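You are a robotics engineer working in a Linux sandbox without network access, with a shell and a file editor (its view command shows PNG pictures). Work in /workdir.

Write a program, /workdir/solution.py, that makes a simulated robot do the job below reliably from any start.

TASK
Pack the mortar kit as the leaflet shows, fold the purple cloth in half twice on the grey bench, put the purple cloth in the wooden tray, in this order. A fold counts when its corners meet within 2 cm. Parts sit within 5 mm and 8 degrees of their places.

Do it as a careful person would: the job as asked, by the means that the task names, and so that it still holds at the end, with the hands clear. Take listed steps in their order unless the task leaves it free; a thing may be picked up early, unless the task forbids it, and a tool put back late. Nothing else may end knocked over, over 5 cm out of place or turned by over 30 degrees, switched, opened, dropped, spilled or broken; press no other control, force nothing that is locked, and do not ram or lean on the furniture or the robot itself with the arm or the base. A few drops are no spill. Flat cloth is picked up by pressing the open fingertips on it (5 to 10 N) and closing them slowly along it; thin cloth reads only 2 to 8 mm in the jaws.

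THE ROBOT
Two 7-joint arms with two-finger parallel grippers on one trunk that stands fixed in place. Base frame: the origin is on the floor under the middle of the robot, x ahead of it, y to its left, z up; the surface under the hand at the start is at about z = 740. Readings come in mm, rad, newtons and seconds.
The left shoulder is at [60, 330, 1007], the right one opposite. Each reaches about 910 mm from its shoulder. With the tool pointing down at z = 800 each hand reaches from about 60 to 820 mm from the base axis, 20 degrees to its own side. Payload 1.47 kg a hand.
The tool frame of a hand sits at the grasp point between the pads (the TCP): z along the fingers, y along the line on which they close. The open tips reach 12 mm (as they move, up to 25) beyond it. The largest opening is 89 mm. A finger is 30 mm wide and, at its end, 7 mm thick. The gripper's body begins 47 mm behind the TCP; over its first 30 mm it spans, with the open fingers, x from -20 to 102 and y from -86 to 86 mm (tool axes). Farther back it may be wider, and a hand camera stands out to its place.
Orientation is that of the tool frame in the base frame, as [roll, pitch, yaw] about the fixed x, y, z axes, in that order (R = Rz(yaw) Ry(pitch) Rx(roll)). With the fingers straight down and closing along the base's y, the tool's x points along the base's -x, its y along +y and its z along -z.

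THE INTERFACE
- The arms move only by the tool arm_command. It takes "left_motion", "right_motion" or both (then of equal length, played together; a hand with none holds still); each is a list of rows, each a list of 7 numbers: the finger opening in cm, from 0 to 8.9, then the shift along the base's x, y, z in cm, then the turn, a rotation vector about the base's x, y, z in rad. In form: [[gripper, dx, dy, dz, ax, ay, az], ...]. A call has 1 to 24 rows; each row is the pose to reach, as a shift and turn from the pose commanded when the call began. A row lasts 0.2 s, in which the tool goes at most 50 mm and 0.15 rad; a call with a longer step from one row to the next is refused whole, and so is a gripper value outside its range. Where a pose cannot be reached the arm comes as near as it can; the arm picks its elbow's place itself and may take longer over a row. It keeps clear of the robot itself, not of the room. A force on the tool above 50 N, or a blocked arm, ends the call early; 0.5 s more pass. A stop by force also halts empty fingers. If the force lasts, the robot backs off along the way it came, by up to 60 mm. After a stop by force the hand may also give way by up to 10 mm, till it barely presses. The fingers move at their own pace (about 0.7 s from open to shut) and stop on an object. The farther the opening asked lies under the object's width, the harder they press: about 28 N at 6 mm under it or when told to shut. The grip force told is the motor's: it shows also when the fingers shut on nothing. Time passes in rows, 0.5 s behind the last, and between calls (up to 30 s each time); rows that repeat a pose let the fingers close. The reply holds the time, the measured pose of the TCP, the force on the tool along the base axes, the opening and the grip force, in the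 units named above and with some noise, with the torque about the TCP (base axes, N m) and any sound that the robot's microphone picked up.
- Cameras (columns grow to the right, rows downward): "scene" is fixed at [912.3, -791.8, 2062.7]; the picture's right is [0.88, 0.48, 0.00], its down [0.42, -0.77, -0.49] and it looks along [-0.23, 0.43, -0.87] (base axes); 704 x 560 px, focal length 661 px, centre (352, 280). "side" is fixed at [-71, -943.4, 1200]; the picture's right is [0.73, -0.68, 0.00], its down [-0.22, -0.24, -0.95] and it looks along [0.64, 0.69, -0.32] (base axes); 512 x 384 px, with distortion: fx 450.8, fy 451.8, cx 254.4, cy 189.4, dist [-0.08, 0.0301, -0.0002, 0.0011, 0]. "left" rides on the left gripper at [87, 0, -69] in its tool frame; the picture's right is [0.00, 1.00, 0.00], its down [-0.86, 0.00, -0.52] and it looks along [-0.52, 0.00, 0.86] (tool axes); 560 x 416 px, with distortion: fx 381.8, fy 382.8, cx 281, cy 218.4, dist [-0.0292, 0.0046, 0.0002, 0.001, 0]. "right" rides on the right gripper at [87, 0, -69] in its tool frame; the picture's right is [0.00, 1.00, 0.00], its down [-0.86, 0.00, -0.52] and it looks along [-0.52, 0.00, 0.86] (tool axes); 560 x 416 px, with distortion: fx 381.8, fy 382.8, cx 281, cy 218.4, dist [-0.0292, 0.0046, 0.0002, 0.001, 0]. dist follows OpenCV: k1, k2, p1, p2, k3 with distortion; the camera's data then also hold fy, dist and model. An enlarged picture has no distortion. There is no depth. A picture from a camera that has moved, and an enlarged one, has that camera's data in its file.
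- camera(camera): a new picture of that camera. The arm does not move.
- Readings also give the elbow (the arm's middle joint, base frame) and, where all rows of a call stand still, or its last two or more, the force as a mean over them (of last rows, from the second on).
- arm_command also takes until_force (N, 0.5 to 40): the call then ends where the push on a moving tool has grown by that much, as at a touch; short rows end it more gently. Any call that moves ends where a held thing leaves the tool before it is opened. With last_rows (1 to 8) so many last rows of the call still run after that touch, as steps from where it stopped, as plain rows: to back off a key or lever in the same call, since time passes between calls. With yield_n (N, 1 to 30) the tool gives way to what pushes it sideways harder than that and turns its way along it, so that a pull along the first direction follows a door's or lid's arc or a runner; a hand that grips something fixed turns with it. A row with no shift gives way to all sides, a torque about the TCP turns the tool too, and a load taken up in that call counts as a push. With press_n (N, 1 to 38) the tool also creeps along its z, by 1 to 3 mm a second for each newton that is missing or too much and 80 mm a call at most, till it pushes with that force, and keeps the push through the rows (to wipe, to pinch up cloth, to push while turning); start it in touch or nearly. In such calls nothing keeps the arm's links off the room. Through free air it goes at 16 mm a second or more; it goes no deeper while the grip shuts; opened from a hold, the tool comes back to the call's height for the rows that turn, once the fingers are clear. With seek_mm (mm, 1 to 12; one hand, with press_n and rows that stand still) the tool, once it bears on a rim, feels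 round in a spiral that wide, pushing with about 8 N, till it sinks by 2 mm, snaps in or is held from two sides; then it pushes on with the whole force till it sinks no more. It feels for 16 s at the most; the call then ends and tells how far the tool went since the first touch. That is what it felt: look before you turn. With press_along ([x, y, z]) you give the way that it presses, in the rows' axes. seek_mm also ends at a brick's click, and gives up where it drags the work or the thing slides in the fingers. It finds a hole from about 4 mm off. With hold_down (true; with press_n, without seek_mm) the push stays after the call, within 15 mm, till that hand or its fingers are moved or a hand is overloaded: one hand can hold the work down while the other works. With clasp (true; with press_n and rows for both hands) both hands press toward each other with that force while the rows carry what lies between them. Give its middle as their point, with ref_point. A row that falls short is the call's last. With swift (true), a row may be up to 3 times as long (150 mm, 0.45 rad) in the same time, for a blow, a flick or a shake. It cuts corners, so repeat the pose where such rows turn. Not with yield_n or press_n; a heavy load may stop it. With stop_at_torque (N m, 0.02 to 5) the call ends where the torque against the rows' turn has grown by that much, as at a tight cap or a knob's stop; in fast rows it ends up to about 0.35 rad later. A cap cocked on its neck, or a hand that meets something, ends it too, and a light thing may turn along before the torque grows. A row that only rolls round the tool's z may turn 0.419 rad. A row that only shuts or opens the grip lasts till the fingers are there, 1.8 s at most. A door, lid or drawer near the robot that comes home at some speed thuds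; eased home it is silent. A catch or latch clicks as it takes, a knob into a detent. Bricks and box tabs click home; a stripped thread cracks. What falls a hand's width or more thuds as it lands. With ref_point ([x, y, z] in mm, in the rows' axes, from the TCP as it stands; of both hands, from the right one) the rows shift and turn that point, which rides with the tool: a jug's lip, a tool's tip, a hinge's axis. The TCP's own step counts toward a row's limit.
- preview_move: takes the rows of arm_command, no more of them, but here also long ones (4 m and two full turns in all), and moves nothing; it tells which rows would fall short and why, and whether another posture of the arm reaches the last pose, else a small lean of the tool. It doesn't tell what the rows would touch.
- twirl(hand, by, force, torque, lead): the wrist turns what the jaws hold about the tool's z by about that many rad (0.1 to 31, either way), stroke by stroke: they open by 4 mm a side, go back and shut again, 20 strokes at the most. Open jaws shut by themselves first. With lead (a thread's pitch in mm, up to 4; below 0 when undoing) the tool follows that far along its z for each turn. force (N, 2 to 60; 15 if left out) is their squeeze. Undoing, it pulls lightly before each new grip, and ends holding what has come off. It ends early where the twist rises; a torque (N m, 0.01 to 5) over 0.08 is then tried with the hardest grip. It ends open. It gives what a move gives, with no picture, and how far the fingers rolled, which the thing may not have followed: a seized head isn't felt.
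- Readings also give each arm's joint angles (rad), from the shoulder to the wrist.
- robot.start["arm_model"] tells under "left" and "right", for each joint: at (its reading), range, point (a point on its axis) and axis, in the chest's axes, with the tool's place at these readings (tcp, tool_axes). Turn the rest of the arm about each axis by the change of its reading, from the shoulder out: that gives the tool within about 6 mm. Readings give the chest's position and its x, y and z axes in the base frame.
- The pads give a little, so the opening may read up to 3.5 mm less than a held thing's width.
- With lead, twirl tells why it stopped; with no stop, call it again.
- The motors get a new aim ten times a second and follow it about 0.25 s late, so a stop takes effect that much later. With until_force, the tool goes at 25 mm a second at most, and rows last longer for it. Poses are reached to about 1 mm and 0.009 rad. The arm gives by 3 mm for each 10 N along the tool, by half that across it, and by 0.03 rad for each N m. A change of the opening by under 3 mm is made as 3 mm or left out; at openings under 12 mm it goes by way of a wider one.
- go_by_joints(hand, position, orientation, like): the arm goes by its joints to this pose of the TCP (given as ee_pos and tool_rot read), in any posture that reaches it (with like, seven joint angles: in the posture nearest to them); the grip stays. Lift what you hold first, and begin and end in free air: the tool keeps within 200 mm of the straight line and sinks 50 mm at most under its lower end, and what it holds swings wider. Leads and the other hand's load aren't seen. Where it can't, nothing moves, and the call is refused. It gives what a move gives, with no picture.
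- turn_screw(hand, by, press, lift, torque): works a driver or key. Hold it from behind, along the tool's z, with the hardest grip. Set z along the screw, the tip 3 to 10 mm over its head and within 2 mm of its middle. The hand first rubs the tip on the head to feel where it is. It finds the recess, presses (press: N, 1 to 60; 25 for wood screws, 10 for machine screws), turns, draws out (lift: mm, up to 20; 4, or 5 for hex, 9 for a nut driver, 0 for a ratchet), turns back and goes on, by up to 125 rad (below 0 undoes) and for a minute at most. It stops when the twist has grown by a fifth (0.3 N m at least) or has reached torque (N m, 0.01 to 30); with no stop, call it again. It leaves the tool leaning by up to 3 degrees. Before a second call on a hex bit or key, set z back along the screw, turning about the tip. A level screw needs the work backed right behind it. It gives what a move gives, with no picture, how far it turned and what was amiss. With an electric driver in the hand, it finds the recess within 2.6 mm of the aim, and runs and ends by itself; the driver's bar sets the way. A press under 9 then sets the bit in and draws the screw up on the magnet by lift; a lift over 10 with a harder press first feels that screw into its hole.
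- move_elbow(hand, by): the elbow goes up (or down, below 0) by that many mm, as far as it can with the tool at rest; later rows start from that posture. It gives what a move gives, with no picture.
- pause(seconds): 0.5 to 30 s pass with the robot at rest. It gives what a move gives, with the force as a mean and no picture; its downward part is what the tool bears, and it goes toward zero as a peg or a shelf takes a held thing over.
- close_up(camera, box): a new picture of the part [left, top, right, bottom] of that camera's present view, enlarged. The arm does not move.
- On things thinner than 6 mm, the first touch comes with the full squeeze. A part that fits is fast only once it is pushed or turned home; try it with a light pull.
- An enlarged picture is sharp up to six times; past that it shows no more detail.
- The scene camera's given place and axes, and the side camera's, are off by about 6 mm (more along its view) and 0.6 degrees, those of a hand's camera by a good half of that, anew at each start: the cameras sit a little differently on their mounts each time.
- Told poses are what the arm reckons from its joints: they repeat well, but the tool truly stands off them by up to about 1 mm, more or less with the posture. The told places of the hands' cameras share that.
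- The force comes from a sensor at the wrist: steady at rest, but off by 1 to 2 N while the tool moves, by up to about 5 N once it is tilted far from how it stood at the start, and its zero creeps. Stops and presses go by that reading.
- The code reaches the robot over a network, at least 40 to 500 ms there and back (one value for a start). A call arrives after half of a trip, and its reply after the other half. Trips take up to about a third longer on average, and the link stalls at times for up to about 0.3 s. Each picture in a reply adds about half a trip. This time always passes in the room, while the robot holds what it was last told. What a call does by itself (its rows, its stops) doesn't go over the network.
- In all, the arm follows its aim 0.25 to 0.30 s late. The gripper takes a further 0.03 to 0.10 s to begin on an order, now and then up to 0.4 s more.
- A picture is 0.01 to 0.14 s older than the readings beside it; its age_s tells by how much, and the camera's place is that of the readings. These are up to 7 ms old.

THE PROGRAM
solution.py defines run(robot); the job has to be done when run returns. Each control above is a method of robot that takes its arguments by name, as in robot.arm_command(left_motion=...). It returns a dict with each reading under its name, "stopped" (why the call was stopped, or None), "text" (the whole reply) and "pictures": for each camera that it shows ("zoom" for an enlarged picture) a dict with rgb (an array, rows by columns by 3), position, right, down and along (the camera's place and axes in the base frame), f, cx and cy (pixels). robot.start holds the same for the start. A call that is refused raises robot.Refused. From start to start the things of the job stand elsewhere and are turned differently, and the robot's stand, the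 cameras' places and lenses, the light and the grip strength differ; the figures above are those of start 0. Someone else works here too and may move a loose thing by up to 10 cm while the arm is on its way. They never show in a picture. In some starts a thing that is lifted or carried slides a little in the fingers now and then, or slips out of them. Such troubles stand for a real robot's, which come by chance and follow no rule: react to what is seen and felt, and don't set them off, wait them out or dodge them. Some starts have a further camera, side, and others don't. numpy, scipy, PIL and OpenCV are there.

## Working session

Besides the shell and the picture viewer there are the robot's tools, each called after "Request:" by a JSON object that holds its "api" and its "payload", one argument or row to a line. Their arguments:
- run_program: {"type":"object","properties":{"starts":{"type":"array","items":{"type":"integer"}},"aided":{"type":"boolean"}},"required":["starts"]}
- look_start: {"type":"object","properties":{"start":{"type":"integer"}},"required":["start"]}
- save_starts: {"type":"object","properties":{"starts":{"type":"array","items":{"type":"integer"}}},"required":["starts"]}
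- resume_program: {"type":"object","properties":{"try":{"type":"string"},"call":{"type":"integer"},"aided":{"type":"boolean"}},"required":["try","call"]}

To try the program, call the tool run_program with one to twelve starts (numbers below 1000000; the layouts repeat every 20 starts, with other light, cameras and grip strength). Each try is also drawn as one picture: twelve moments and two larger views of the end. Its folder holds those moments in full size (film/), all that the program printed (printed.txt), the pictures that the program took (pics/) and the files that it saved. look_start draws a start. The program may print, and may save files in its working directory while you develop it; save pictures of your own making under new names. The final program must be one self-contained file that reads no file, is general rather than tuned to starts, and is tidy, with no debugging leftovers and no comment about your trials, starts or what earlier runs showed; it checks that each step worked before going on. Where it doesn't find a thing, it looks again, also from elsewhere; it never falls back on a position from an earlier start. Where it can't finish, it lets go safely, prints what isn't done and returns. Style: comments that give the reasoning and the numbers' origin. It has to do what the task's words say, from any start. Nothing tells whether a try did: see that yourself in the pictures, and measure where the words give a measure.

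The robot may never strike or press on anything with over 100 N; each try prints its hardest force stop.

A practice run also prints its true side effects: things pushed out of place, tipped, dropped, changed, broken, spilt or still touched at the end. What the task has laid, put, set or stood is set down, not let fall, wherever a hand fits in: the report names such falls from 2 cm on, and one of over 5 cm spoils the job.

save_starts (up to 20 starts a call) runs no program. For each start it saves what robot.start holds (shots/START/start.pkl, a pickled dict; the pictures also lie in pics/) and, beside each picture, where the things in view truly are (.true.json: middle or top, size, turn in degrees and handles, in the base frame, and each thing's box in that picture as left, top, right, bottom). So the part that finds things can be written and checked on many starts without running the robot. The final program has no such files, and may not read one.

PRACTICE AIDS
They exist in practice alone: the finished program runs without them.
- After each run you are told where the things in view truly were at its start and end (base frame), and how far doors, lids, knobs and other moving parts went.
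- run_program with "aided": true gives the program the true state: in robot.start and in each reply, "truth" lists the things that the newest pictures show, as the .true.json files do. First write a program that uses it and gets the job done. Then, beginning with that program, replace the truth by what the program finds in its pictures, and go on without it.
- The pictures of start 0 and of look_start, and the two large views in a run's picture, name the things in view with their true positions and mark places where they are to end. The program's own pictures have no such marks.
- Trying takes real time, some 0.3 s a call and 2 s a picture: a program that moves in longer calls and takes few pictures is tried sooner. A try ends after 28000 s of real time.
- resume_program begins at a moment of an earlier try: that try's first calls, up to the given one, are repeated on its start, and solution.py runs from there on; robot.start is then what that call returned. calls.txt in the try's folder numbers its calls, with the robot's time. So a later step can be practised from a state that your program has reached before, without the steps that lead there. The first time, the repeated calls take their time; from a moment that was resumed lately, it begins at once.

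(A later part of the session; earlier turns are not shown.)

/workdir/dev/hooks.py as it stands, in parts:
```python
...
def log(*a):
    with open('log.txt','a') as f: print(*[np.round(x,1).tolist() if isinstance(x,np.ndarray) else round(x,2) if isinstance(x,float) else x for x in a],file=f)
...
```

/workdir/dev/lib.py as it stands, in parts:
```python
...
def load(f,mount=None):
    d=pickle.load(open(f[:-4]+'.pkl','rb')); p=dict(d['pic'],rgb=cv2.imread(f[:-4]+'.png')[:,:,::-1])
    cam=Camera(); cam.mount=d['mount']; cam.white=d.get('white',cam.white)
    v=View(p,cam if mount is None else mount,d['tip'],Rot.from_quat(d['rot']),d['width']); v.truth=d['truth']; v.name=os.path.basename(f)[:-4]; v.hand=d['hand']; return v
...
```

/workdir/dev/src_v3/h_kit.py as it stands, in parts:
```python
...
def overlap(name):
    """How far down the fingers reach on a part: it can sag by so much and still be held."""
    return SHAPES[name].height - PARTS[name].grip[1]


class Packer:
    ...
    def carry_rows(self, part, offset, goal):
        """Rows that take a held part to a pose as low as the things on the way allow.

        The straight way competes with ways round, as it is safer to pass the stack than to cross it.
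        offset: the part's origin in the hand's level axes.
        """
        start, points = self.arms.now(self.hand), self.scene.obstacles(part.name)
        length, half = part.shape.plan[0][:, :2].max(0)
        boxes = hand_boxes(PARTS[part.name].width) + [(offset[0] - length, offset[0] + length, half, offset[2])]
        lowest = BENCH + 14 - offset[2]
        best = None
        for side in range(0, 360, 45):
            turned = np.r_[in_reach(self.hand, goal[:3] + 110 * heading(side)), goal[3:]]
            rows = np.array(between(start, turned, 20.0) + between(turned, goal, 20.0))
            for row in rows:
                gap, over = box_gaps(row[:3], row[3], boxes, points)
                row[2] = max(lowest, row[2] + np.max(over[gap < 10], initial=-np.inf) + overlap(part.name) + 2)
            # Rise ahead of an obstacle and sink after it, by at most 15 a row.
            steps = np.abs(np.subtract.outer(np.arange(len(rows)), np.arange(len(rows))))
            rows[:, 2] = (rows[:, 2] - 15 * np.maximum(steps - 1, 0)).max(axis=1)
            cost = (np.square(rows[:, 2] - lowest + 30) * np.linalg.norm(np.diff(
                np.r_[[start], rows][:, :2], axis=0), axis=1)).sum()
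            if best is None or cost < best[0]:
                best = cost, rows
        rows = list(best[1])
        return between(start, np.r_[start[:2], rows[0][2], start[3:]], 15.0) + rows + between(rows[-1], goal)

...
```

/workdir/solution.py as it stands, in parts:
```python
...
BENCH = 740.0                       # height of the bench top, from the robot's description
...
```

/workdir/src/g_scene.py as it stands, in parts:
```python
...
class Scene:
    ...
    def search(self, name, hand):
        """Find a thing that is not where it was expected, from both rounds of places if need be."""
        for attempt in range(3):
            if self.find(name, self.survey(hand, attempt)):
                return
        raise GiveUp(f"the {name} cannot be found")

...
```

```bash
cd /workdir && ls runs/081_start149 runs/081_start149/film; cat dev/hooks.py | head -80; awk '$0 ~ /^ *(2[01][0-9]|22[0-9]|23[0-9])\./' runs/081_start149/log.txt | cut -c1-220 | head -40
```

```text
runs/081_start149:
calls.txt
film
film.png
log.txt
pics
printed.txt
solution.py
v000_survey.pkl
v000_survey.png
v001_survey.pkl
v001_survey.png
v002_survey.pkl
v002_survey.png
v003_survey.pkl
v003_survey.png
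v004_survey.pkl
v004_survey.png
v005_survey.pkl
v005_survey.png
v006_survey.pkl
v006_survey.png
v007_survey.pkl
v007_survey.png
v008_survey.pkl
v008_survey.png
v009_survey.pkl
v009_survey.png
v010_measure_board.pkl
v010_measure_board.png
v011_measure_board.pkl
v011_measure_board.png
v012_hover_over.pkl
v012_hover_over.png
v013_place.pkl
v013_place.png
v014_hover_over.pkl
v014_hover_over.png
v015_hover_over.pkl
v015_hover_over.png
v016_hover_over.pkl
v016_hover_over.png
v017_place.pkl
v017_place.png
v018_hover_over.pkl
v018_hover_over.png
v019_hover_over.pkl
v019_hover_over.png
v020_hover_over.pkl
v020_hover_over.png
v021_place.pkl
v021_place.png
v022_hover_over.pkl
v022_hover_over.png
v023_hover_over.pkl
v023_hover_over.png
v024_hover_over.pkl
v024_hover_over.png
v025_place.pkl
v025_place.png
v026_hover_over.pkl
v026_hover_over.png
v027_hover_over.pkl
v027_hover_over.png
v028_hover_over.pkl
v028_hover_over.png
v029_place.pkl
v029_place.png
v030_measure_board.pkl
v030_measure_board.png
v031_measure_board.pkl
v031_measure_board.png
v032_survey.pkl
v032_survey.png
v033_survey.pkl
v033_survey.png
v034_survey.pkl
v034_survey.png
v035_survey.pkl
v035_survey.png
v036_survey.pkl
v036_survey.png
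v037_measure_board.pkl
v037_measure_board.png
v038_measure_board.pkl
v038_measure_board.png
v039_hover_over.pkl
v039_hover_over.png
v040_hover_over.pkl
v040_hover_over.png
v041_hover_over.pkl
v041_hover_over.png
v042_place.pkl
v042_place.png
v043_hover_over.pkl
v043_hover_over.png
v044_hover_over.pkl
v044_hover_over.png
v045_hover_over.pkl
v045_hover_over.png
v046_look_wider.pkl
v046_look_wider.png
v047_look_wider.pkl
v047_look_wider.png
v048_hover_over.pkl
v048_hover_over.png
v049_place.pkl
v049_place.png
v050_hover_over.pkl
v050_hover_over.png
v051_hover_over.pkl
v051_hover_over.png
v052_measure_board.pkl
v052_measure_board.png
v053_measure_board.pkl
v053_measure_board.png
v054_see.pkl
v054_see.png
v055_see.pkl
v055_see.png
v056_<genexpr>.pkl
v056_<genexpr>.png
v057_<genexpr>.pkl
v057_<genexpr>.png
v058_see.pkl
v058_see.png
v059_see.pkl
v059_see.png
v060_see.pkl
v060_see.png
v061_<genexpr>.pkl
v061_<genexpr>.png
v062_turn_over.pkl
v062_turn_over.png
v063_see.pkl
v063_see.png
v064_even_up.pkl
v064_even_up.png
v065_see_tray.pkl
v065_see_tray.png
v066_see.pkl
v066_see.png
v067_<genexpr>.pkl
v067_<genexpr>.png
v068_see_tray.pkl
v068_see_tray.png
v069_see.pkl
v069_see.png
v070_even_up.pkl
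v070_even_up.png
v071_see.pkl
v071_see.png
v072_even_up.pkl
v072_even_up.png
v073_measure_board.pkl
v073_measure_board.png
v074_measure_board.pkl
v074_measure_board.png

runs/081_start149/film:
00_0s.png
01_30s.png
02_78s.png
03_104s.png
04_135s.png
05_164s.png
06_213s.png
07_258s.png
08_329s.png
09_413s.png
10_484s.png
11_584s.png
# ---- development hooks (never in the final program)
import pickle,time
def log(*a):
    with open('log.txt','a') as f: print(*[np.round(x,1).tolist() if isinstance(x,np.ndarray) else round(x,2) if isinstance(x,float) else x for x in a],file=f)
SHOTS=[0]; TRUTH={}
def look_saved(self,hand,tag=''):
    r=self.robot.camera(camera=hand); p=r['pictures'][hand]; T={t['name']:t for t in r.get('truth',[])}; TRUTH.update(T)
    import inspect; tag=tag or inspect.stack()[1].function
    name=f'v{SHOTS[0]:03d}_{tag}'; SHOTS[0]+=1
    cv2.imwrite(name+'.png',np.asarray(p['rgb'])[:,:,::-1])
    pickle.dump(dict(pic={k:v for k,v in p.items() if k!='rgb'},hand=hand,mount=self.camera[hand].mount,white=self.camera[hand].white,tip=self.tip(hand),rot=self.rotation(hand).as_quat(),width=self.width(hand),truth=T,t=self.state['t']),open(name+'.pkl','wb'))
    v=View(p,self.camera[hand],self.tip(hand),self.rotation(hand),self.width(hand)); v.name=name; return v
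Arms.look=look_saved
_play=Arms.play
def play_logged(self,paths,**o):
    why=_play(self,paths,**o)
    if why and 'as much as was asked' not in why: log('STOP',self.state['t'],why[:100],*[(h,self.tip(h).round().tolist(),np.round(paths[h][-1][:4]).tolist(),np.round(self.state[h+'_joint angles'],1).tolist()) for h in paths])
    return why
Arms.play=play_logged
NAMES=dict(mortar='brass mortar',sieve='cup sieve',cover='knobbed cover',pestle='brass pestle',brush='small brush',scoop='powder scoop',board='kit board',tray='wooden tray')
def err(t):
    T=TRUTH.get(NAMES[t.name])
    if not T: return t.name,t.place,t.yaw,t.score
    return t.name,'err',t.place-at_height(T['centre'],T['foot_top_z'][0]),float(wrap(t.yaw-T['yaw'],0,t.shape.period if t.name!='tray' else 90)) if t.shape.period else 0,'z',T['foot_top_z'][0],'tilt',T['tilt'],'score',t.score
def traced(cls,name,show=lambda self,r,*a:()):
    f=getattr(cls,name)
    def g(self,*a,**k):
        r=f(self,*a,**k); log(round(self.arms.state['t']),name,*show(self,r,*a)); return r
    setattr(cls,name,g)
traced(Scene,'find',lambda s,r,n,*a:err(s.things[n]) if r else (n,'NOT FOUND'))
traced(Packer,'measure_board',lambda s,r:(*err(s.things['board']),s.arms.camera['left'].mount[:3]))
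traced(Packer,'pick',lambda s,r,p:(p.name,r,s.arms.now('left')[3],s.arms.width('left')))
traced(Packer,'in_hand',lambda s,r,p,o,tw,v:('slide',spin(-s.arms.now('left')[3]).apply(r[0]-v.tip)-o,*err(Thing(p.name,r[0],azimuth(r[1].apply([1,0,0]))))) if r else ('NONE',*err(p)))
traced(Packer,'move_board',lambda s,r,b:err(b))
traced(Packer,'seated',lambda s,r,p:(r,p.place-s.seat(p.name).place) if p.place[2]>741 else ())
_go=Arms.go
def go_logged(self,goals,*a,**k):
    r=_go(self,goals,*a,**k)
    if k.get('until_force'): log('   touch',*[self.tip(h) for h in goals],bool(r))
    return r
Arms.go=go_logged
```

```bash
cd /workdir && grep -n "brush\|board" runs/081_start149/log.txt | cut -c1-200 | head -60; sed -n 1,400p runs/081_start149/calls.txt | awk '{print}' | grep -n "2[012][0-9]\.[0-9]" | cut -c1-260 | head -40
```

```text
2:42 find board err [-1.3, -0.2, 0.0] 0.03 z 740.0 tilt 0 score 0.57
7:42 find brush err [-1.8, -0.4, 0.0] 0.46 z 740.0 tilt 0 score 0.45
10:85 move_board board err [-0.7, 0.3, 0.0] 0.07 z 740.0 tilt 0 score 1.0
11:85 measure_board board err [-0.7, 0.3, 0.0] 0.07 z 740.0 tilt 0 score 1.0 [-0.6, 0.7, 8.7]
17:104 move_board board err [-0.4, 0.1, 0.0] 0.11 z 740.0 tilt 0 score 0.64
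26:135 move_board board err [-0.3, 0.1, 0.0] 0.07 z 740.0 tilt 0 score 0.64
35:164 move_board board err [-0.5, 0.1, 0.0] 0.19 z 740.0 tilt 0 score 0.64
44:192 move_board board err [-0.3, 0.1, 0.0] -0.04 z 740.0 tilt 0 score 0.54
48:214 find brush err [-0.8, -0.1, 0.0] 0.37 z 740.0 tilt 0 score 0.53
51:219 pick brush True 43.37 18.9
52:223 in_hand slide [0.4, -0.0, -3.6] brush err [0.2, 0.5, 6.4] -1.04 z 768.0 tilt 5 score 1.0
54:264 find board err [-1.4, -0.1, 0.0] -0.39 z 740.0 tilt 0 score 0.51
55:264 move_board board err [-1.4, -0.1, 0.0] -0.39 z 740.0 tilt 0 score 0.51
56:283 move_board board err [-0.5, 0.1, 0.0] -0.39 z 740.0 tilt 0 score 1.0
57:283 measure_board board err [-0.5, 0.1, 0.0] -0.39 z 740.0 tilt 0 score 1.0 [-0.5, 1.1, 8.9]
58:286 find brush err [-1.3, -0.0, 0.0] -0.34 z 740.0 tilt 0 score 0.53
61:294 pick brush False 43.66 30.8
62:296 find brush err [-1.3, -0.4, 0.0] 0.18 z 740.0 tilt 0 score 0.49
63:299 find brush err [-1.8, -0.4, 0.0] 0.08 z 740.0 tilt 0 score 0.55
66:305 pick brush True 24.08 19.1
67:309 in_hand slide [-0.0, -0.0, -0.0] brush err [0.2, -1.7, 0.4] 0.61 z 777.0 tilt 0 score 1.0
68:309 move_board board err [-0.1, -0.0, 0.0] -0.47 z 740.0 tilt 0 score 0.62
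70:324 find brush err [-1.1, -0.2, 0.5] 0.26 z 763.0 tilt 0 score 0.61
83:361 move_board board err [-0.2, -0.0, 0.0] -0.32 z 740.0 tilt 0 score 0.64
87:391 move_board board err [-0.4, 0.1, 0.0] -0.34 z 740.0 tilt 0 score 1.0
88:391 measure_board board err [-0.4, 0.1, 0.0] -0.34 z 740.0 tilt 0 score 1.0 [-0.7, 0.8, 8.7]
130:576 move_board board err [-0.3, 0.4, 0.0] -0.37 z 740.0 tilt 0 score 1.0
131:576 measure_board board err [-0.3, 0.4, 0.0] -0.37 z 740.0 tilt 0 score 1.0 [-0.2, 0.9, 8.8]
91:91 203.2 s arm_command
92:92 203.3 s camera
93:93 206.6 s arm_command
94:94 206.6 s camera
95:95 213.5 s arm_command
96:96 213.6 s camera
97:97 215.3 s arm_command
98:98 216.5 s arm_command
99:99 217.4 s arm_command
100:100 219.4 s arm_command
101:101 223.4 s arm_command
102:102 223.5 s camera
103:103 228.2 s arm_command
```

```bash
cd /workdir && python3 -c "
import cv2,numpy as np
d='runs/081_start149/'
ims=[cv2.imread(d+f) for f in ['v026_hover_over.png','v028_hover_over.png','v029_place.png','v030_measure_board.png']]
cv2.imwrite('my/m.png',np.vstack([np.hstack(ims[:2]),np.hstack(ims[2:])]))
"
```

```text
(no output)
```

View /workdir/my/m.png

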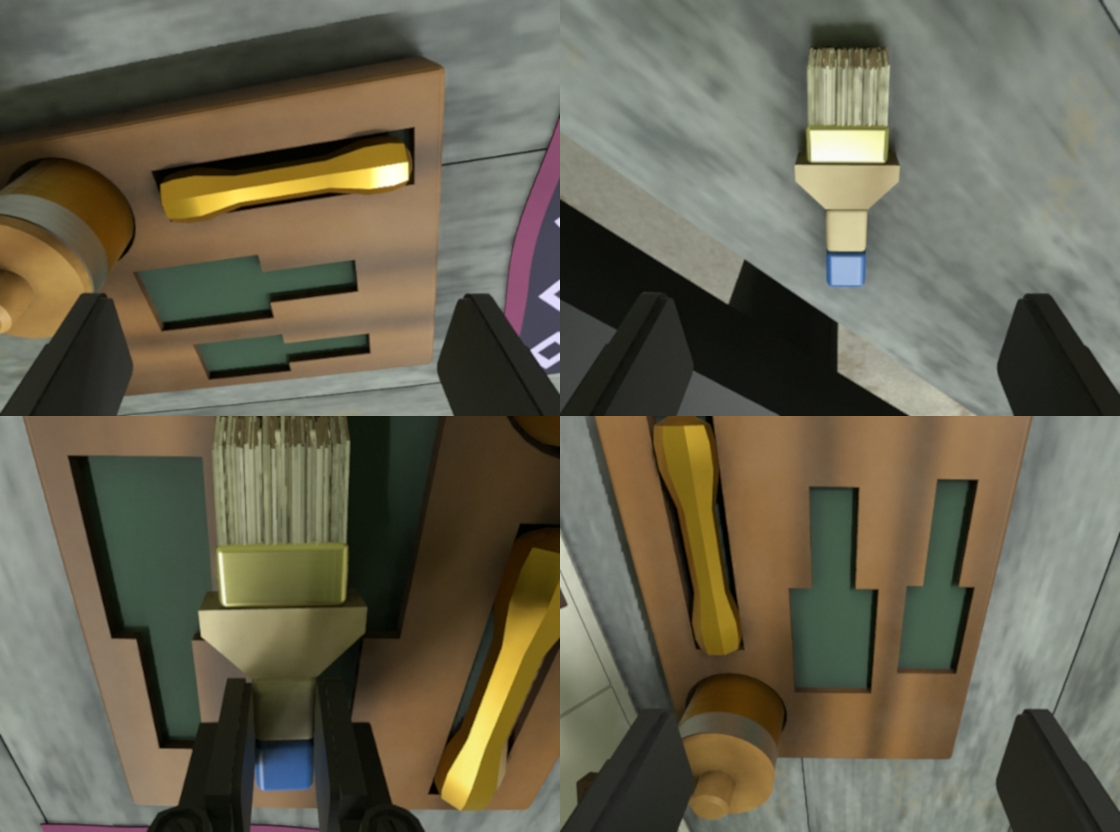

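```bash
cd /workdir && python3 -c "
import pickle,numpy as np,glob
for f in ['v026_hover_over','v027_hover_over','v028_hover_over','v029_place','v030_measure_board']:
    d=pickle.load(open('runs/081_start149/'+f+'.pkl','rb'))
    print(f,d['t'],d['tip'].round(1))
    for n in ('kit board','small brush','brass pestle'):
        t=d['truth'].get(n)
        if t: print('   ',n,t['centre'],t['yaw'],t.get('tilt'),t.get('foot_top_z'))
"; cat runs/081_start149/printed.txt | head -20; sed -n 100,104p runs/081_start149/calls.txt
```

```text
v026_hover_over 203.2 [631.3 141.8 836.1]
    kit board [587.0, 178.0, 754.0] -90.0 0 [740.0, 768.0]
    small brush [325.0, 182.0, 747.0] -137.0 0 [740.0, 754.0]
    brass pestle [639.0, 141.0, 770.0] -90.0 0 [759.0, 781.0]
v027_hover_over 206.6 [640.1 147.7 835.8]
    kit board [587.0, 178.0, 754.0] -90.0 0 [740.0, 768.0]
    small brush [325.0, 182.0, 747.0] -137.0 0 [740.0, 754.0]
    brass pestle [639.0, 141.0, 770.0] -90.0 0 [759.0, 781.0]
v028_hover_over 213.5 [317.3 176.  808.1]
    kit board [587.0, 178.0, 754.0] -90.0 0 [740.0, 768.0]
    small brush [325.0, 182.0, 747.0] -137.0 0 [740.0, 754.0]
    brass pestle [639.0, 141.0, 770.0] -90.0 0 [759.0, 781.0]
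v029_place 223.4 [577.2 143.1 784.4]
    kit board [601.0, 178.0, 754.0] -91.0 0 [740.0, 768.0]
    small brush [577.0, 169.0, 781.0] -89.0 5 [768.0, 793.0]
    brass pestle [651.0, 140.0, 770.0] -91.0 0 [759.0, 781.0]
v030_measure_board 237.7 [586.6 163.2 854.6]
    kit board [601.0, 178.0, 754.0] -91.0 0 [740.0, 768.0]
    small brush [325.0, 182.0, 747.0] -136.0 0 [740.0, 754.0]
    brass pestle [651.0, 140.0, 770.0] -91.0 0 [759.0, 781.0]
The job is done.
100 219.4 s arm_command
101 223.4 s arm_command
102 223.5 s camera
103 228.2 s arm_command
104 230.3 s arm_command
```

```bash
cd /workdir && cat src/f_things.py | head -110; grep -h "in_hand" runs/0[5-8]*/log.txt | awk '{print}' | grep -v "tilt 0" | cut -c1-160 | head -60
```

```text
# ---------------------------------------------------------------------------- the things
# Long parts lie along their own x, with the handle toward +x.  The board's x runs toward the
# pockets' handle ends and its y from the scoop's pocket toward the pestle's.  Colours are
# redness and blueness against the grey bench, with wide margins round the measured ones.

def brass(red, blue):       # measured (0.23, -0.9); paler in a highlight, duller in deep shade
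    return (blue < -0.3) & (red > -0.05) & (red < -0.55 * blue)


def orange(red, blue):      # the cover (0.27, -0.45)
    return (red > 0.17) & (red < 0.42) & (blue < -0.2) & (blue > -0.65)


def pale_wood(red, blue):   # the scoop (0.15, -0.3) and the tray (0.18, -0.31)
    return (red > 0.05) & (red < 0.27) & (blue < -0.14) & (blue > -0.58)


def steel(red, blue):       # the sieve (0, -0.09)
    return (np.abs(red) < 0.09) & (blue < 0.15) & (blue > -0.3)


def blue_paint(red, blue):  # the end of the brush's handle (-0.39, 0.44)
    return (red < -0.06) & (blue > 0.12)


def brush_colour(red, blue):    # with pale wood, a yellowish ferrule and bristles
    return ((red > -0.08) & (red < 0.2) & (blue < -0.06) & (blue > -0.65)) | blue_paint(red, blue)


def board_colour(red, blue):    # brown (0.3, -0.31) with green floors (-0.21, -0.15)
    return ((red > 0.2) & (blue < -0.12) & (blue > -0.52)) | ((red < -0.12) & (blue < 0))


def purple(red, blue):      # the cloth's ground (0.58, 0.37)
    return (red > 0.35) & (blue > 0.05)


BOARD_TOP = 28.0
PESTLE_HEAD = np.array([(20, 7.3), (36.5, 11), (48, 11), (52.3, 8.7), (55, 2)])
BRUSH_TOP = [(-11, 21), (-3.5, 21), (9.5, 9), (53.5, 9)]
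BRUSH_PAINT_EDGE = np.array([(31.5, -9, 13.5), (31.5, 9, 13.5)])
SCOOP_HOLLOW = contour([(-48, 12), (-13, 12), (-6, 8), (-4.5, 0)], 17)[:-1]
BOARD_LINES = [
    contour([(-106.3, 88), (106.3, 88)], BOARD_TOP),
    ring(30.7, BOARD_TOP, (-66.6, 49.6)),
    contour([(-57.1, 13.2), (57.1, 13.2)], BOARD_TOP, (37.5, 52.6)),
    contour([(-57.3, 22.3), (9.2, 22.3), (9.2, 10.7), (57.3, 10.7)], BOARD_TOP, (8.0, -9.3)),
    contour([(-51.7, 16.7), (1.7, 16.7), (1.7, 8.7), (51.7, 8.7)], BOARD_TOP, (17.5, -62.3))]
TRAY_RIM = [(-130, 104), (-127, 110), (-121, 112.5), (121, 112.5), (127, 110), (130, 104)]
SHAPES = {
    "board": Shape(BOARD_LINES, [], BOARD_LINES, board_colour, 360),
    "tray": Shape([contour(TRAY_RIM, 28)], [block(TRAY_RIM, 0, 28)], [], pale_wood, 180),
    "mortar": Shape([ring(28, 45), ring(23, 45)], [drum(28, 1, 45)], [ring(28, 45), ring(23.3, 45)], brass, 0),
    "sieve": Shape([ring(28, 28), ring(18.5, 28)], [drum(28, 13, 28)],
                   [ring(28, 28), ring(19.3, 28), ring(18, 26.5)], steel, 0),
    "cover": Shape([ring(28, 12)], [drum(28, 7, 12.5)], [ring(7, 29)], orange, 0),
    "pestle": Shape([contour(np.r_[PESTLE_HEAD[::-1] * [-1, 1], PESTLE_HEAD], 11)],
                    [octagonal(PESTLE_HEAD), octagonal(PESTLE_HEAD * [-1, 1]), octagonal([(-21, 7.3), (21, 7.3)])],
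                    [], brass, 180),
    "brush": Shape([contour([(-53.5, 14.5), (-11, 15), *BRUSH_TOP], 11)],
                   [block([(9, 9), (53.5, 9)], 1, 13), block(BRUSH_TOP[:3], 0, 14),
                    block([(-53.5, 14.5), (-10, 15)], 2, 12)], [contour(BRUSH_TOP, 14), BRUSH_PAINT_EDGE],
                   brush_colour, 360, (None, blue_paint)),
    "scoop": Shape([contour([(-49, 15), (0, 15), (0, 7), (50, 7)], 12)],
                   [block([(-49, 15), (0, 15)], 2, 16), block([(-1, 7), (50, 7)], 2, 13)],
                   [SCOOP_HOLLOW], pale_wood, 360, (pale_wood, pale_wood)),
}


class Thing:
    """Where a thing stands, and how well that fits the pictures."""

    def __init__(self, name, place, yaw, score=1.0):
        self.name, self.shape, self.place, self.yaw, self.score = name, SHAPES[name], place, yaw, score

    def world(self, points):
        return self.place + spin(self.yaw).apply(points)

    def own(self, points):
        return spin(-self.yaw).apply(points - self.place)

    def covers(self, point, margin=0.0):
        border = self.shape.plan[0][:, :2].astype(np.float32)
        return cv2.pointPolygonTest(border, tuple(self.own(point)[:2]), True) > -margin

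    def top_points(self):
        """Points all over its footprint, at the height of its top."""
        points = np.r_[self.shape.inside, dotted(self.shape.plan[0], 4.0)[0]]
        points[:, 2] = self.shape.height
        return self.world(points)

    def refitted(self, views, reach, rise=0.0):
        """The best pose in the views within reach of this one; rise frees the height as well."""
        degrees = np.degrees(1 / self.shape.radius)

        def posed(q):
            return self.place + q[:3], spin(self.yaw + q[3] * degrees)

        q, score = fit(self.shape, views, posed, [reach, reach, rise, reach if self.shape.period else 0])
        share = self.shape.colour_share(views, *posed(q))
        return Thing(self.name, self.place + q[:3], self.yaw + q[3] * degrees, score * min(1.0, share / 0.6))


def candidates(name, views, low, high, base=BENCH):
    """Fitted poses of a thing between two corners, the best first."""
    shape = SHAPES[name]
    grid = Grid(np.array(low[:2]) - shape.radius, np.array(high[:2]) + shape.radius, 2.0 if shape.radius < 80 else 3.0)
    found = [Thing(name, place, yaw).refitted(views, 4.0) for place, yaw in spot(shape, views, grid, base)]
    return sorted(found, key=lambda thing: -thing.score)

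165 in_hand slide [-0.0, 0.0, 0.0] cover err [-0.6, -0.5, 0.6] 0 z 826.0 tilt 1 score 1.0
290 in_hand slide [-0.6, -0.0, -2.1] scoop err [0.8, -0.1, 1.6] -0.12 z 777.0 tilt 2 score 1.0
172 in_hand slide [0.0, -0.0, 0.0] cover err [0.1, 0.0, 0.0] 0 z 827.0 tilt 1 score 1.0
170 in_hand slide [0.0, -0.0, 0.0] cover err [0.3, -0.5, 0.7] 0 z 826.0 tilt 1 score 1.0
223 in_hand slide [0.4, -0.0, -3.6] brush err [0.2, 0.5, 6.4] -1.04 z 768.0 tilt 5 score 1.0
259 in_hand slide [-0.1, -0.0, -3.0] scoop err [-0.1, 0.1, 2.1] 0.03 z 776.0 tilt 3 score 1.0
```

```bash
cd /workdir && grep -H "in_hand" runs/*/log.txt | python3 -c "
import sys,re,collections
rows=collections.defaultdict(list)
for l in sys.stdin:
    m=re.search(r'runs/(\S+)/log.txt:(\d+) in_hand (.*?)(mortar|sieve|cover|pestle|brush|scoop) err .* z ([\d.]+) tilt (\d+)',l)
    if m: rows[m.group(4)].append((m.group(1),float(m.group(5)),int(m.group(6)),m.group(3)))
import numpy as np
for n,r in rows.items():
    r=[x for x in r if int(x[0][:3])>=45]
    med=np.median([x[1] for x in r])
    print(n,len(r),med,[(x[0],x[1]-med,x[2]) for x in r if abs(x[1]-med)>1.5 or x[2]>1])
"
```

```text
mortar 36 788.0 []
sieve 36 811.0 []
cover 36 827.0 []
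pestle 36 785.0 [('046_start54', np.float64(-2.0), 0), ('046_start54', np.float64(-3.0), 0), ('080_start129', np.float64(-3.0), 0), ('080_start130', np.float64(-3.0), 0)]
brush 37 778.0 [('046_start56', np.float64(-3.0), 2), ('081_start149', np.float64(-10.0), 5)]
scoop 36 781.0 [('046_start54', np.float64(-3.0), 2), ('080_start129', np.float64(-4.0), 2), ('081_start151', np.float64(-5.0), 3)]
```

```bash
cd /workdir && python3 - <<'E'
p='src/h_kit.py'; s=open(p).read()
s=s.replace("""        lowest = BENCH + 14 - offset[2]
        best = None
""","""        lowest = BENCH + 14 - offset[2]
        # A part that is held off its middle pitches as it sags; 5 degrees lower the brush's far end by 7.
        clearance = overlap(part.name) + 2 + abs(offset[0]) / 4
        best = None
""")
s=s.replace("""initial=-np.inf) + overlap(part.name) + 2)""","""initial=-np.inf) + clearance)""")
open(p,'w').write(s)
E
diff -r src dev/src_v3; cat src/*.py > solution.py; python3 -m pyflakes solution.py 2>&1 | head; python3 -c "import ast;ast.parse(open('solution.py').read())"; cat src/c_view.py src/d_calib.py | head -210
```

```text
diff -r src/h_kit.py dev/src_v3/h_kit.py
191,192d190
<         # A part that is held off its middle pitches as it sags; 5 degrees lower the brush's far end by 7.
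<         clearance = overlap(part.name) + 2 + abs(offset[0]) / 4
199c197
<                 row[2] = max(lowest, row[2] + np.max(over[gap < 10], initial=-np.inf) + clearance)
---
>                 row[2] = max(lowest, row[2] + np.max(over[gap < 10], initial=-np.inf) + overlap(part.name) + 2)
python3.13: No module named pyflakes
# ---------------------------------------------------------------------------- pictures

def blur(image, sigma):
    return cv2.GaussianBlur(image.astype(np.float32), (0, 0), sigma)


def tint(rgb):
    """Redness and blueness, log(R/G) and log(B/G), which shade hardly changes."""
    log = np.log(rgb + 8)
    return log[..., 0] - log[..., 1], log[..., 2] - log[..., 1]


def edge_tensor(rgb, sigma):
    """Products (rows-rows, rows-columns, columns-columns) of the colour gradient.

    Logarithms make it independent of the light.  Hue counts double, as shadows change it little.
    """
    log = np.log(blur(rgb, sigma) + 15)
    mean = log.mean(axis=2, keepdims=True)
    down, right = np.gradient((mean + 2 * (log - mean)) * sigma / np.sqrt(3), axis=(0, 1))
    return np.dstack([(down * down).sum(2), (down * right).sum(2), (right * right).sum(2)]).astype(np.float32)


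def saturate(strength):
    """An edge's worth from 0 to 1; a step of a fifth in brightness gets half marks."""
    return strength / (strength + 0.08)


class Grid:
    """Level cells between two corners; rows run along x, columns along y."""

    def __init__(self, low, high, step):
        self.low, self.step = np.array(low[:2], float), step
        self.shape = tuple(int(n) + 1 for n in (np.array(high[:2]) - self.low) / step)

    def place(self, cells, z):
        xy = self.low + self.step * np.asarray(cells, float)
        return np.concatenate([xy, np.full(xy.shape[:-1] + (1,), z)], -1)

    def points(self, z):
        return self.place(np.moveaxis(np.indices(self.shape), 0, -1), z)

    def cell(self, points):
        return (np.asarray(points, float)[..., :2] - self.low) / self.step


class Camera:
    """What has been learnt about a hand's camera."""

    def __init__(self):
        self.mount = np.zeros(6)    # shift (mm) and turn (rad) from the told place, in its own axes
        self.white = np.ones(3)     # the colour in which it shows the grey bench


class View:
    """A hand camera's picture with its geometry."""

    def __init__(self, picture, camera, tip, rotation, width):
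        self.raw = np.asarray(picture["rgb"]).astype(np.float32)
        self.told_place = np.array(picture["position"], float)
        self.told_axes = np.column_stack([picture["right"], picture["down"], picture["along"]])
        self.focal = np.array([picture["f"], picture.get("fy", picture["f"])], float)
        self.centre = np.array([picture["cx"], picture["cy"]], float)
        self.lens = np.array(picture.get("dist", np.zeros(5)), float)
        self.tip, self.rotation, self.width = tip, rotation, width
        self.correct(camera)

    def remount(self, mount):
        self.place = self.told_place + self.told_axes @ mount[:3]
        self.axes = self.told_axes @ Rot.from_rotvec(mount[3:]).as_matrix()

    def correct(self, camera):
        self.remount(camera.mount)
        self.rgb = (self.raw / camera.white).astype(np.float32)
        self.tensors = {}
        # The pixels that the fingers do not hide; a finger is 30 wide and thickens from 7.
        outline = np.array([(15, -1, 0), (15, 8, 0), (-15, -1, 0), (-15, 8, 0), (15, 16, -22),
                            (-15, -1, -60), (15, -1, -60), (15, 22, -60)], float)
        fingers = [self.tip + self.rotation.apply(
            (outline + [0, self.width / 2, -tip_short(self.width)]) * [1, side, 1]) for side in (-1, 1)]
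        self.free = np.ones(self.raw.shape[:2], np.uint8)
        self.hide(fingers)

    def hide(self, solids):
        """Disregard what these convex solids cover."""
        for solid in solids:
            hull = cv2.convexHull(self.project(solid).astype(np.int32))
            cv2.fillConvexPoly(self.free, hull, 0)
            cv2.polylines(self.free, [hull], True, 0, 5)
        self.tensors = {}

    def project(self, points):
        c = (np.asarray(points, float) - self.place) @ self.axes
        # Clipping keeps points far outside the view from folding back in through the lens terms.
        x, y = np.moveaxis(np.clip(c[..., :2] / np.maximum(c[..., 2:], 1.0), -1.6, 1.6), -1, 0)
        k1, k2, p1, p2, k3 = self.lens
        r2 = x * x + y * y
        radial = 1 + r2 * (k1 + r2 * (k2 + r2 * k3))
        bent = np.stack([x * radial + 2 * p1 * x * y + p2 * (r2 + 2 * x * x),
                         y * radial + p1 * (r2 + 2 * y * y) + 2 * p2 * x * y], -1)
        return bent * self.focal + self.centre

    def lift(self, pixels, z):
        """The points at height z that these pixels show."""
        matrix = np.array([[self.focal[0], 0, self.centre[0]], [0, self.focal[1], self.centre[1]], [0, 0, 1]])
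        flat = cv2.undistortPoints(np.asarray(pixels, float).reshape(-1, 1, 2), matrix, self.lens)[:, 0]
        rays = np.c_[flat, np.ones(len(flat))] @ self.axes.T
        return self.place + rays * ((z - self.place[2]) / rays[:, 2])[:, None]

    def edges(self, sigma):
        if sigma not in self.tensors:
            self.tensors[sigma] = edge_tensor(self.rgb, sigma)
            self.tensors[sigma][self.free == 0] = np.nan
        return self.tensors[sigma]

    def chart(self, grid, z):
        """The picture redrawn on a level grid at height z, and the cells that it shows well."""
        points, height = grid.points(z), self.place[2] - z
        pixels = self.project(points).astype(np.float32)
        seen = cv2.remap(self.free, pixels, None, cv2.INTER_NEAREST, borderValue=0) > 0
        seen &= np.linalg.norm(points - self.place, axis=2) < 1.7 * height
        smooth = blur(self.rgb, 0.3 * grid.step * self.focal[0] / height)
        return cv2.remap(smooth, pixels, None, cv2.INTER_LINEAR, borderMode=cv2.BORDER_REPLICATE), seen


# ---------------------------------------------------------------------------- calibration
# A hand camera sits some 3.5 mm and 0.35 degrees off its told place, more than the parts'
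# clearance.  The bench's grain must look the same from every pose, which gives the error.

def bench_colour(views):
    """The commonest greyish colour in views of the bench, scaled to leave green as it is."""
    charts = [view.chart(Grid((300, -600), (750, 560), 5.0), BENCH) for view in views]
    tints = np.column_stack(tint(np.concatenate([rgb[seen] for rgb, seen in charts])))
    counts, *edges = np.histogram2d(*tints.T, bins=40, range=[[-0.4, 0.4]] * 2)
    peak = np.unravel_index(blur(counts, 1).argmax(), counts.shape)
    near = np.linalg.norm(tints - [edges[0][peak[0]], edges[1][peak[1]]], axis=1) < 0.08
    red, blue = np.median(tints[near], axis=0)
    return np.exp([red, 0, blue])


def grain_matches(views, search):
    """Pixels that show the same spot of the bench: (view, pixel, view, pixel, weight) tuples."""
    grid, half = Grid((200, -700), (900, 700), 1.25), 14
    charts = []
    for view in views:
        rgb, seen = view.chart(grid, BENCH)
        # Only the bench is both grey and flat; parts, cloth and board stand above it.
        smooth = blur(rgb, 2) + 5
        grey = (smooth.max(2) < 1.25 * smooth.min(2)) & (smooth.min(2) > 25)
        light = np.log(rgb.mean(2) + 10)
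        window = np.ones((2 * half + 1,) * 2, np.uint8)
        charts.append((blur(light, 1) - blur(light, 6),
                       cv2.erode((seen & grey).astype(np.uint8), window, borderValue=0) > 0))
    matches, wide = [], half + search
    for i, (first, good_first) in enumerate(charts):
        for j, (second, good_second) in enumerate(charts[:i]):
            both = np.zeros(grid.shape, bool)
            both[wide:-wide:half, wide:-wide:half] = (good_first & good_second)[wide:-wide:half, wide:-wide:half]
            found = []
            for r, c in np.argwhere(both):
                fit = cv2.matchTemplate(second[r - wide:r + wide + 1, c - wide:c + wide + 1],
                                        first[r - half:r + half + 1, c - half:c + half + 1], cv2.TM_CCOEFF_NORMED)
                u, v = np.unravel_index(fit.argmax(), fit.shape)
                if fit[u, v] < 0.75 or not (0 < u < 2 * search and 0 < v < 2 * search):
                    continue
                # A parabola through the peak gives its place and how sharp it is each way.
                s = fit[u - 1:u + 2, v - 1:v + 2].astype(float)
                cross = (s[0, 2] + s[2, 0] - s[0, 0] - s[2, 2]) / 4
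                curve = np.array([[2 * s[1, 1] - s[0, 1] - s[2, 1], cross], [cross, 2 * s[1, 1] - s[1, 0] - s[1, 2]]])
                if np.linalg.eigvalsh(curve)[0] > 0.004:
                    peak = np.linalg.solve(curve, [(s[2, 1] - s[0, 1]) / 2, (s[1, 2] - s[1, 0]) / 2])
                    found.append(((r, c), (r + u - search, c + v - search) + peak,
                                  np.linalg.cholesky(curve / np.trace(curve))))
            if len(found) >= 5:
                here, there, weight = map(np.array, zip(*found))
                matches.append((views[i], views[i].project(grid.place(here, BENCH)),
                                views[j], views[j].project(grid.place(there, BENCH)), weight))
    return matches


def calibrate(camera, views):
    """Learn a camera's colour cast and mounting error from views at different turns of the wrist."""
    spread = np.array([3.5] * 3 + [0.006] * 3)

    def misfit(mount):
        for view in views:
            view.remount(mount * spread)
        gaps = [np.einsum("ni,nij->nj", (a.lift(p, BENCH) - b.lift(q, BENCH))[:, :2], weight)
                for a, p, b, q, weight in matches]
        return np.r_[np.concatenate(gaps).ravel(), 0.15 * mount]

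    camera.white = camera.white * bench_colour(views)
    for search, scale in ((10, 1.5), (3, 0.3)):
        for view in views:
            view.correct(camera)
        matches = grain_matches(views, search)
        if sum(len(match[1]) for match in matches) >= 40:
            camera.mount = spread * optimize.least_squares(
                misfit, camera.mount / spread, loss="cauchy", f_scale=scale).x
    for view in views:
        view.correct(camera)
```

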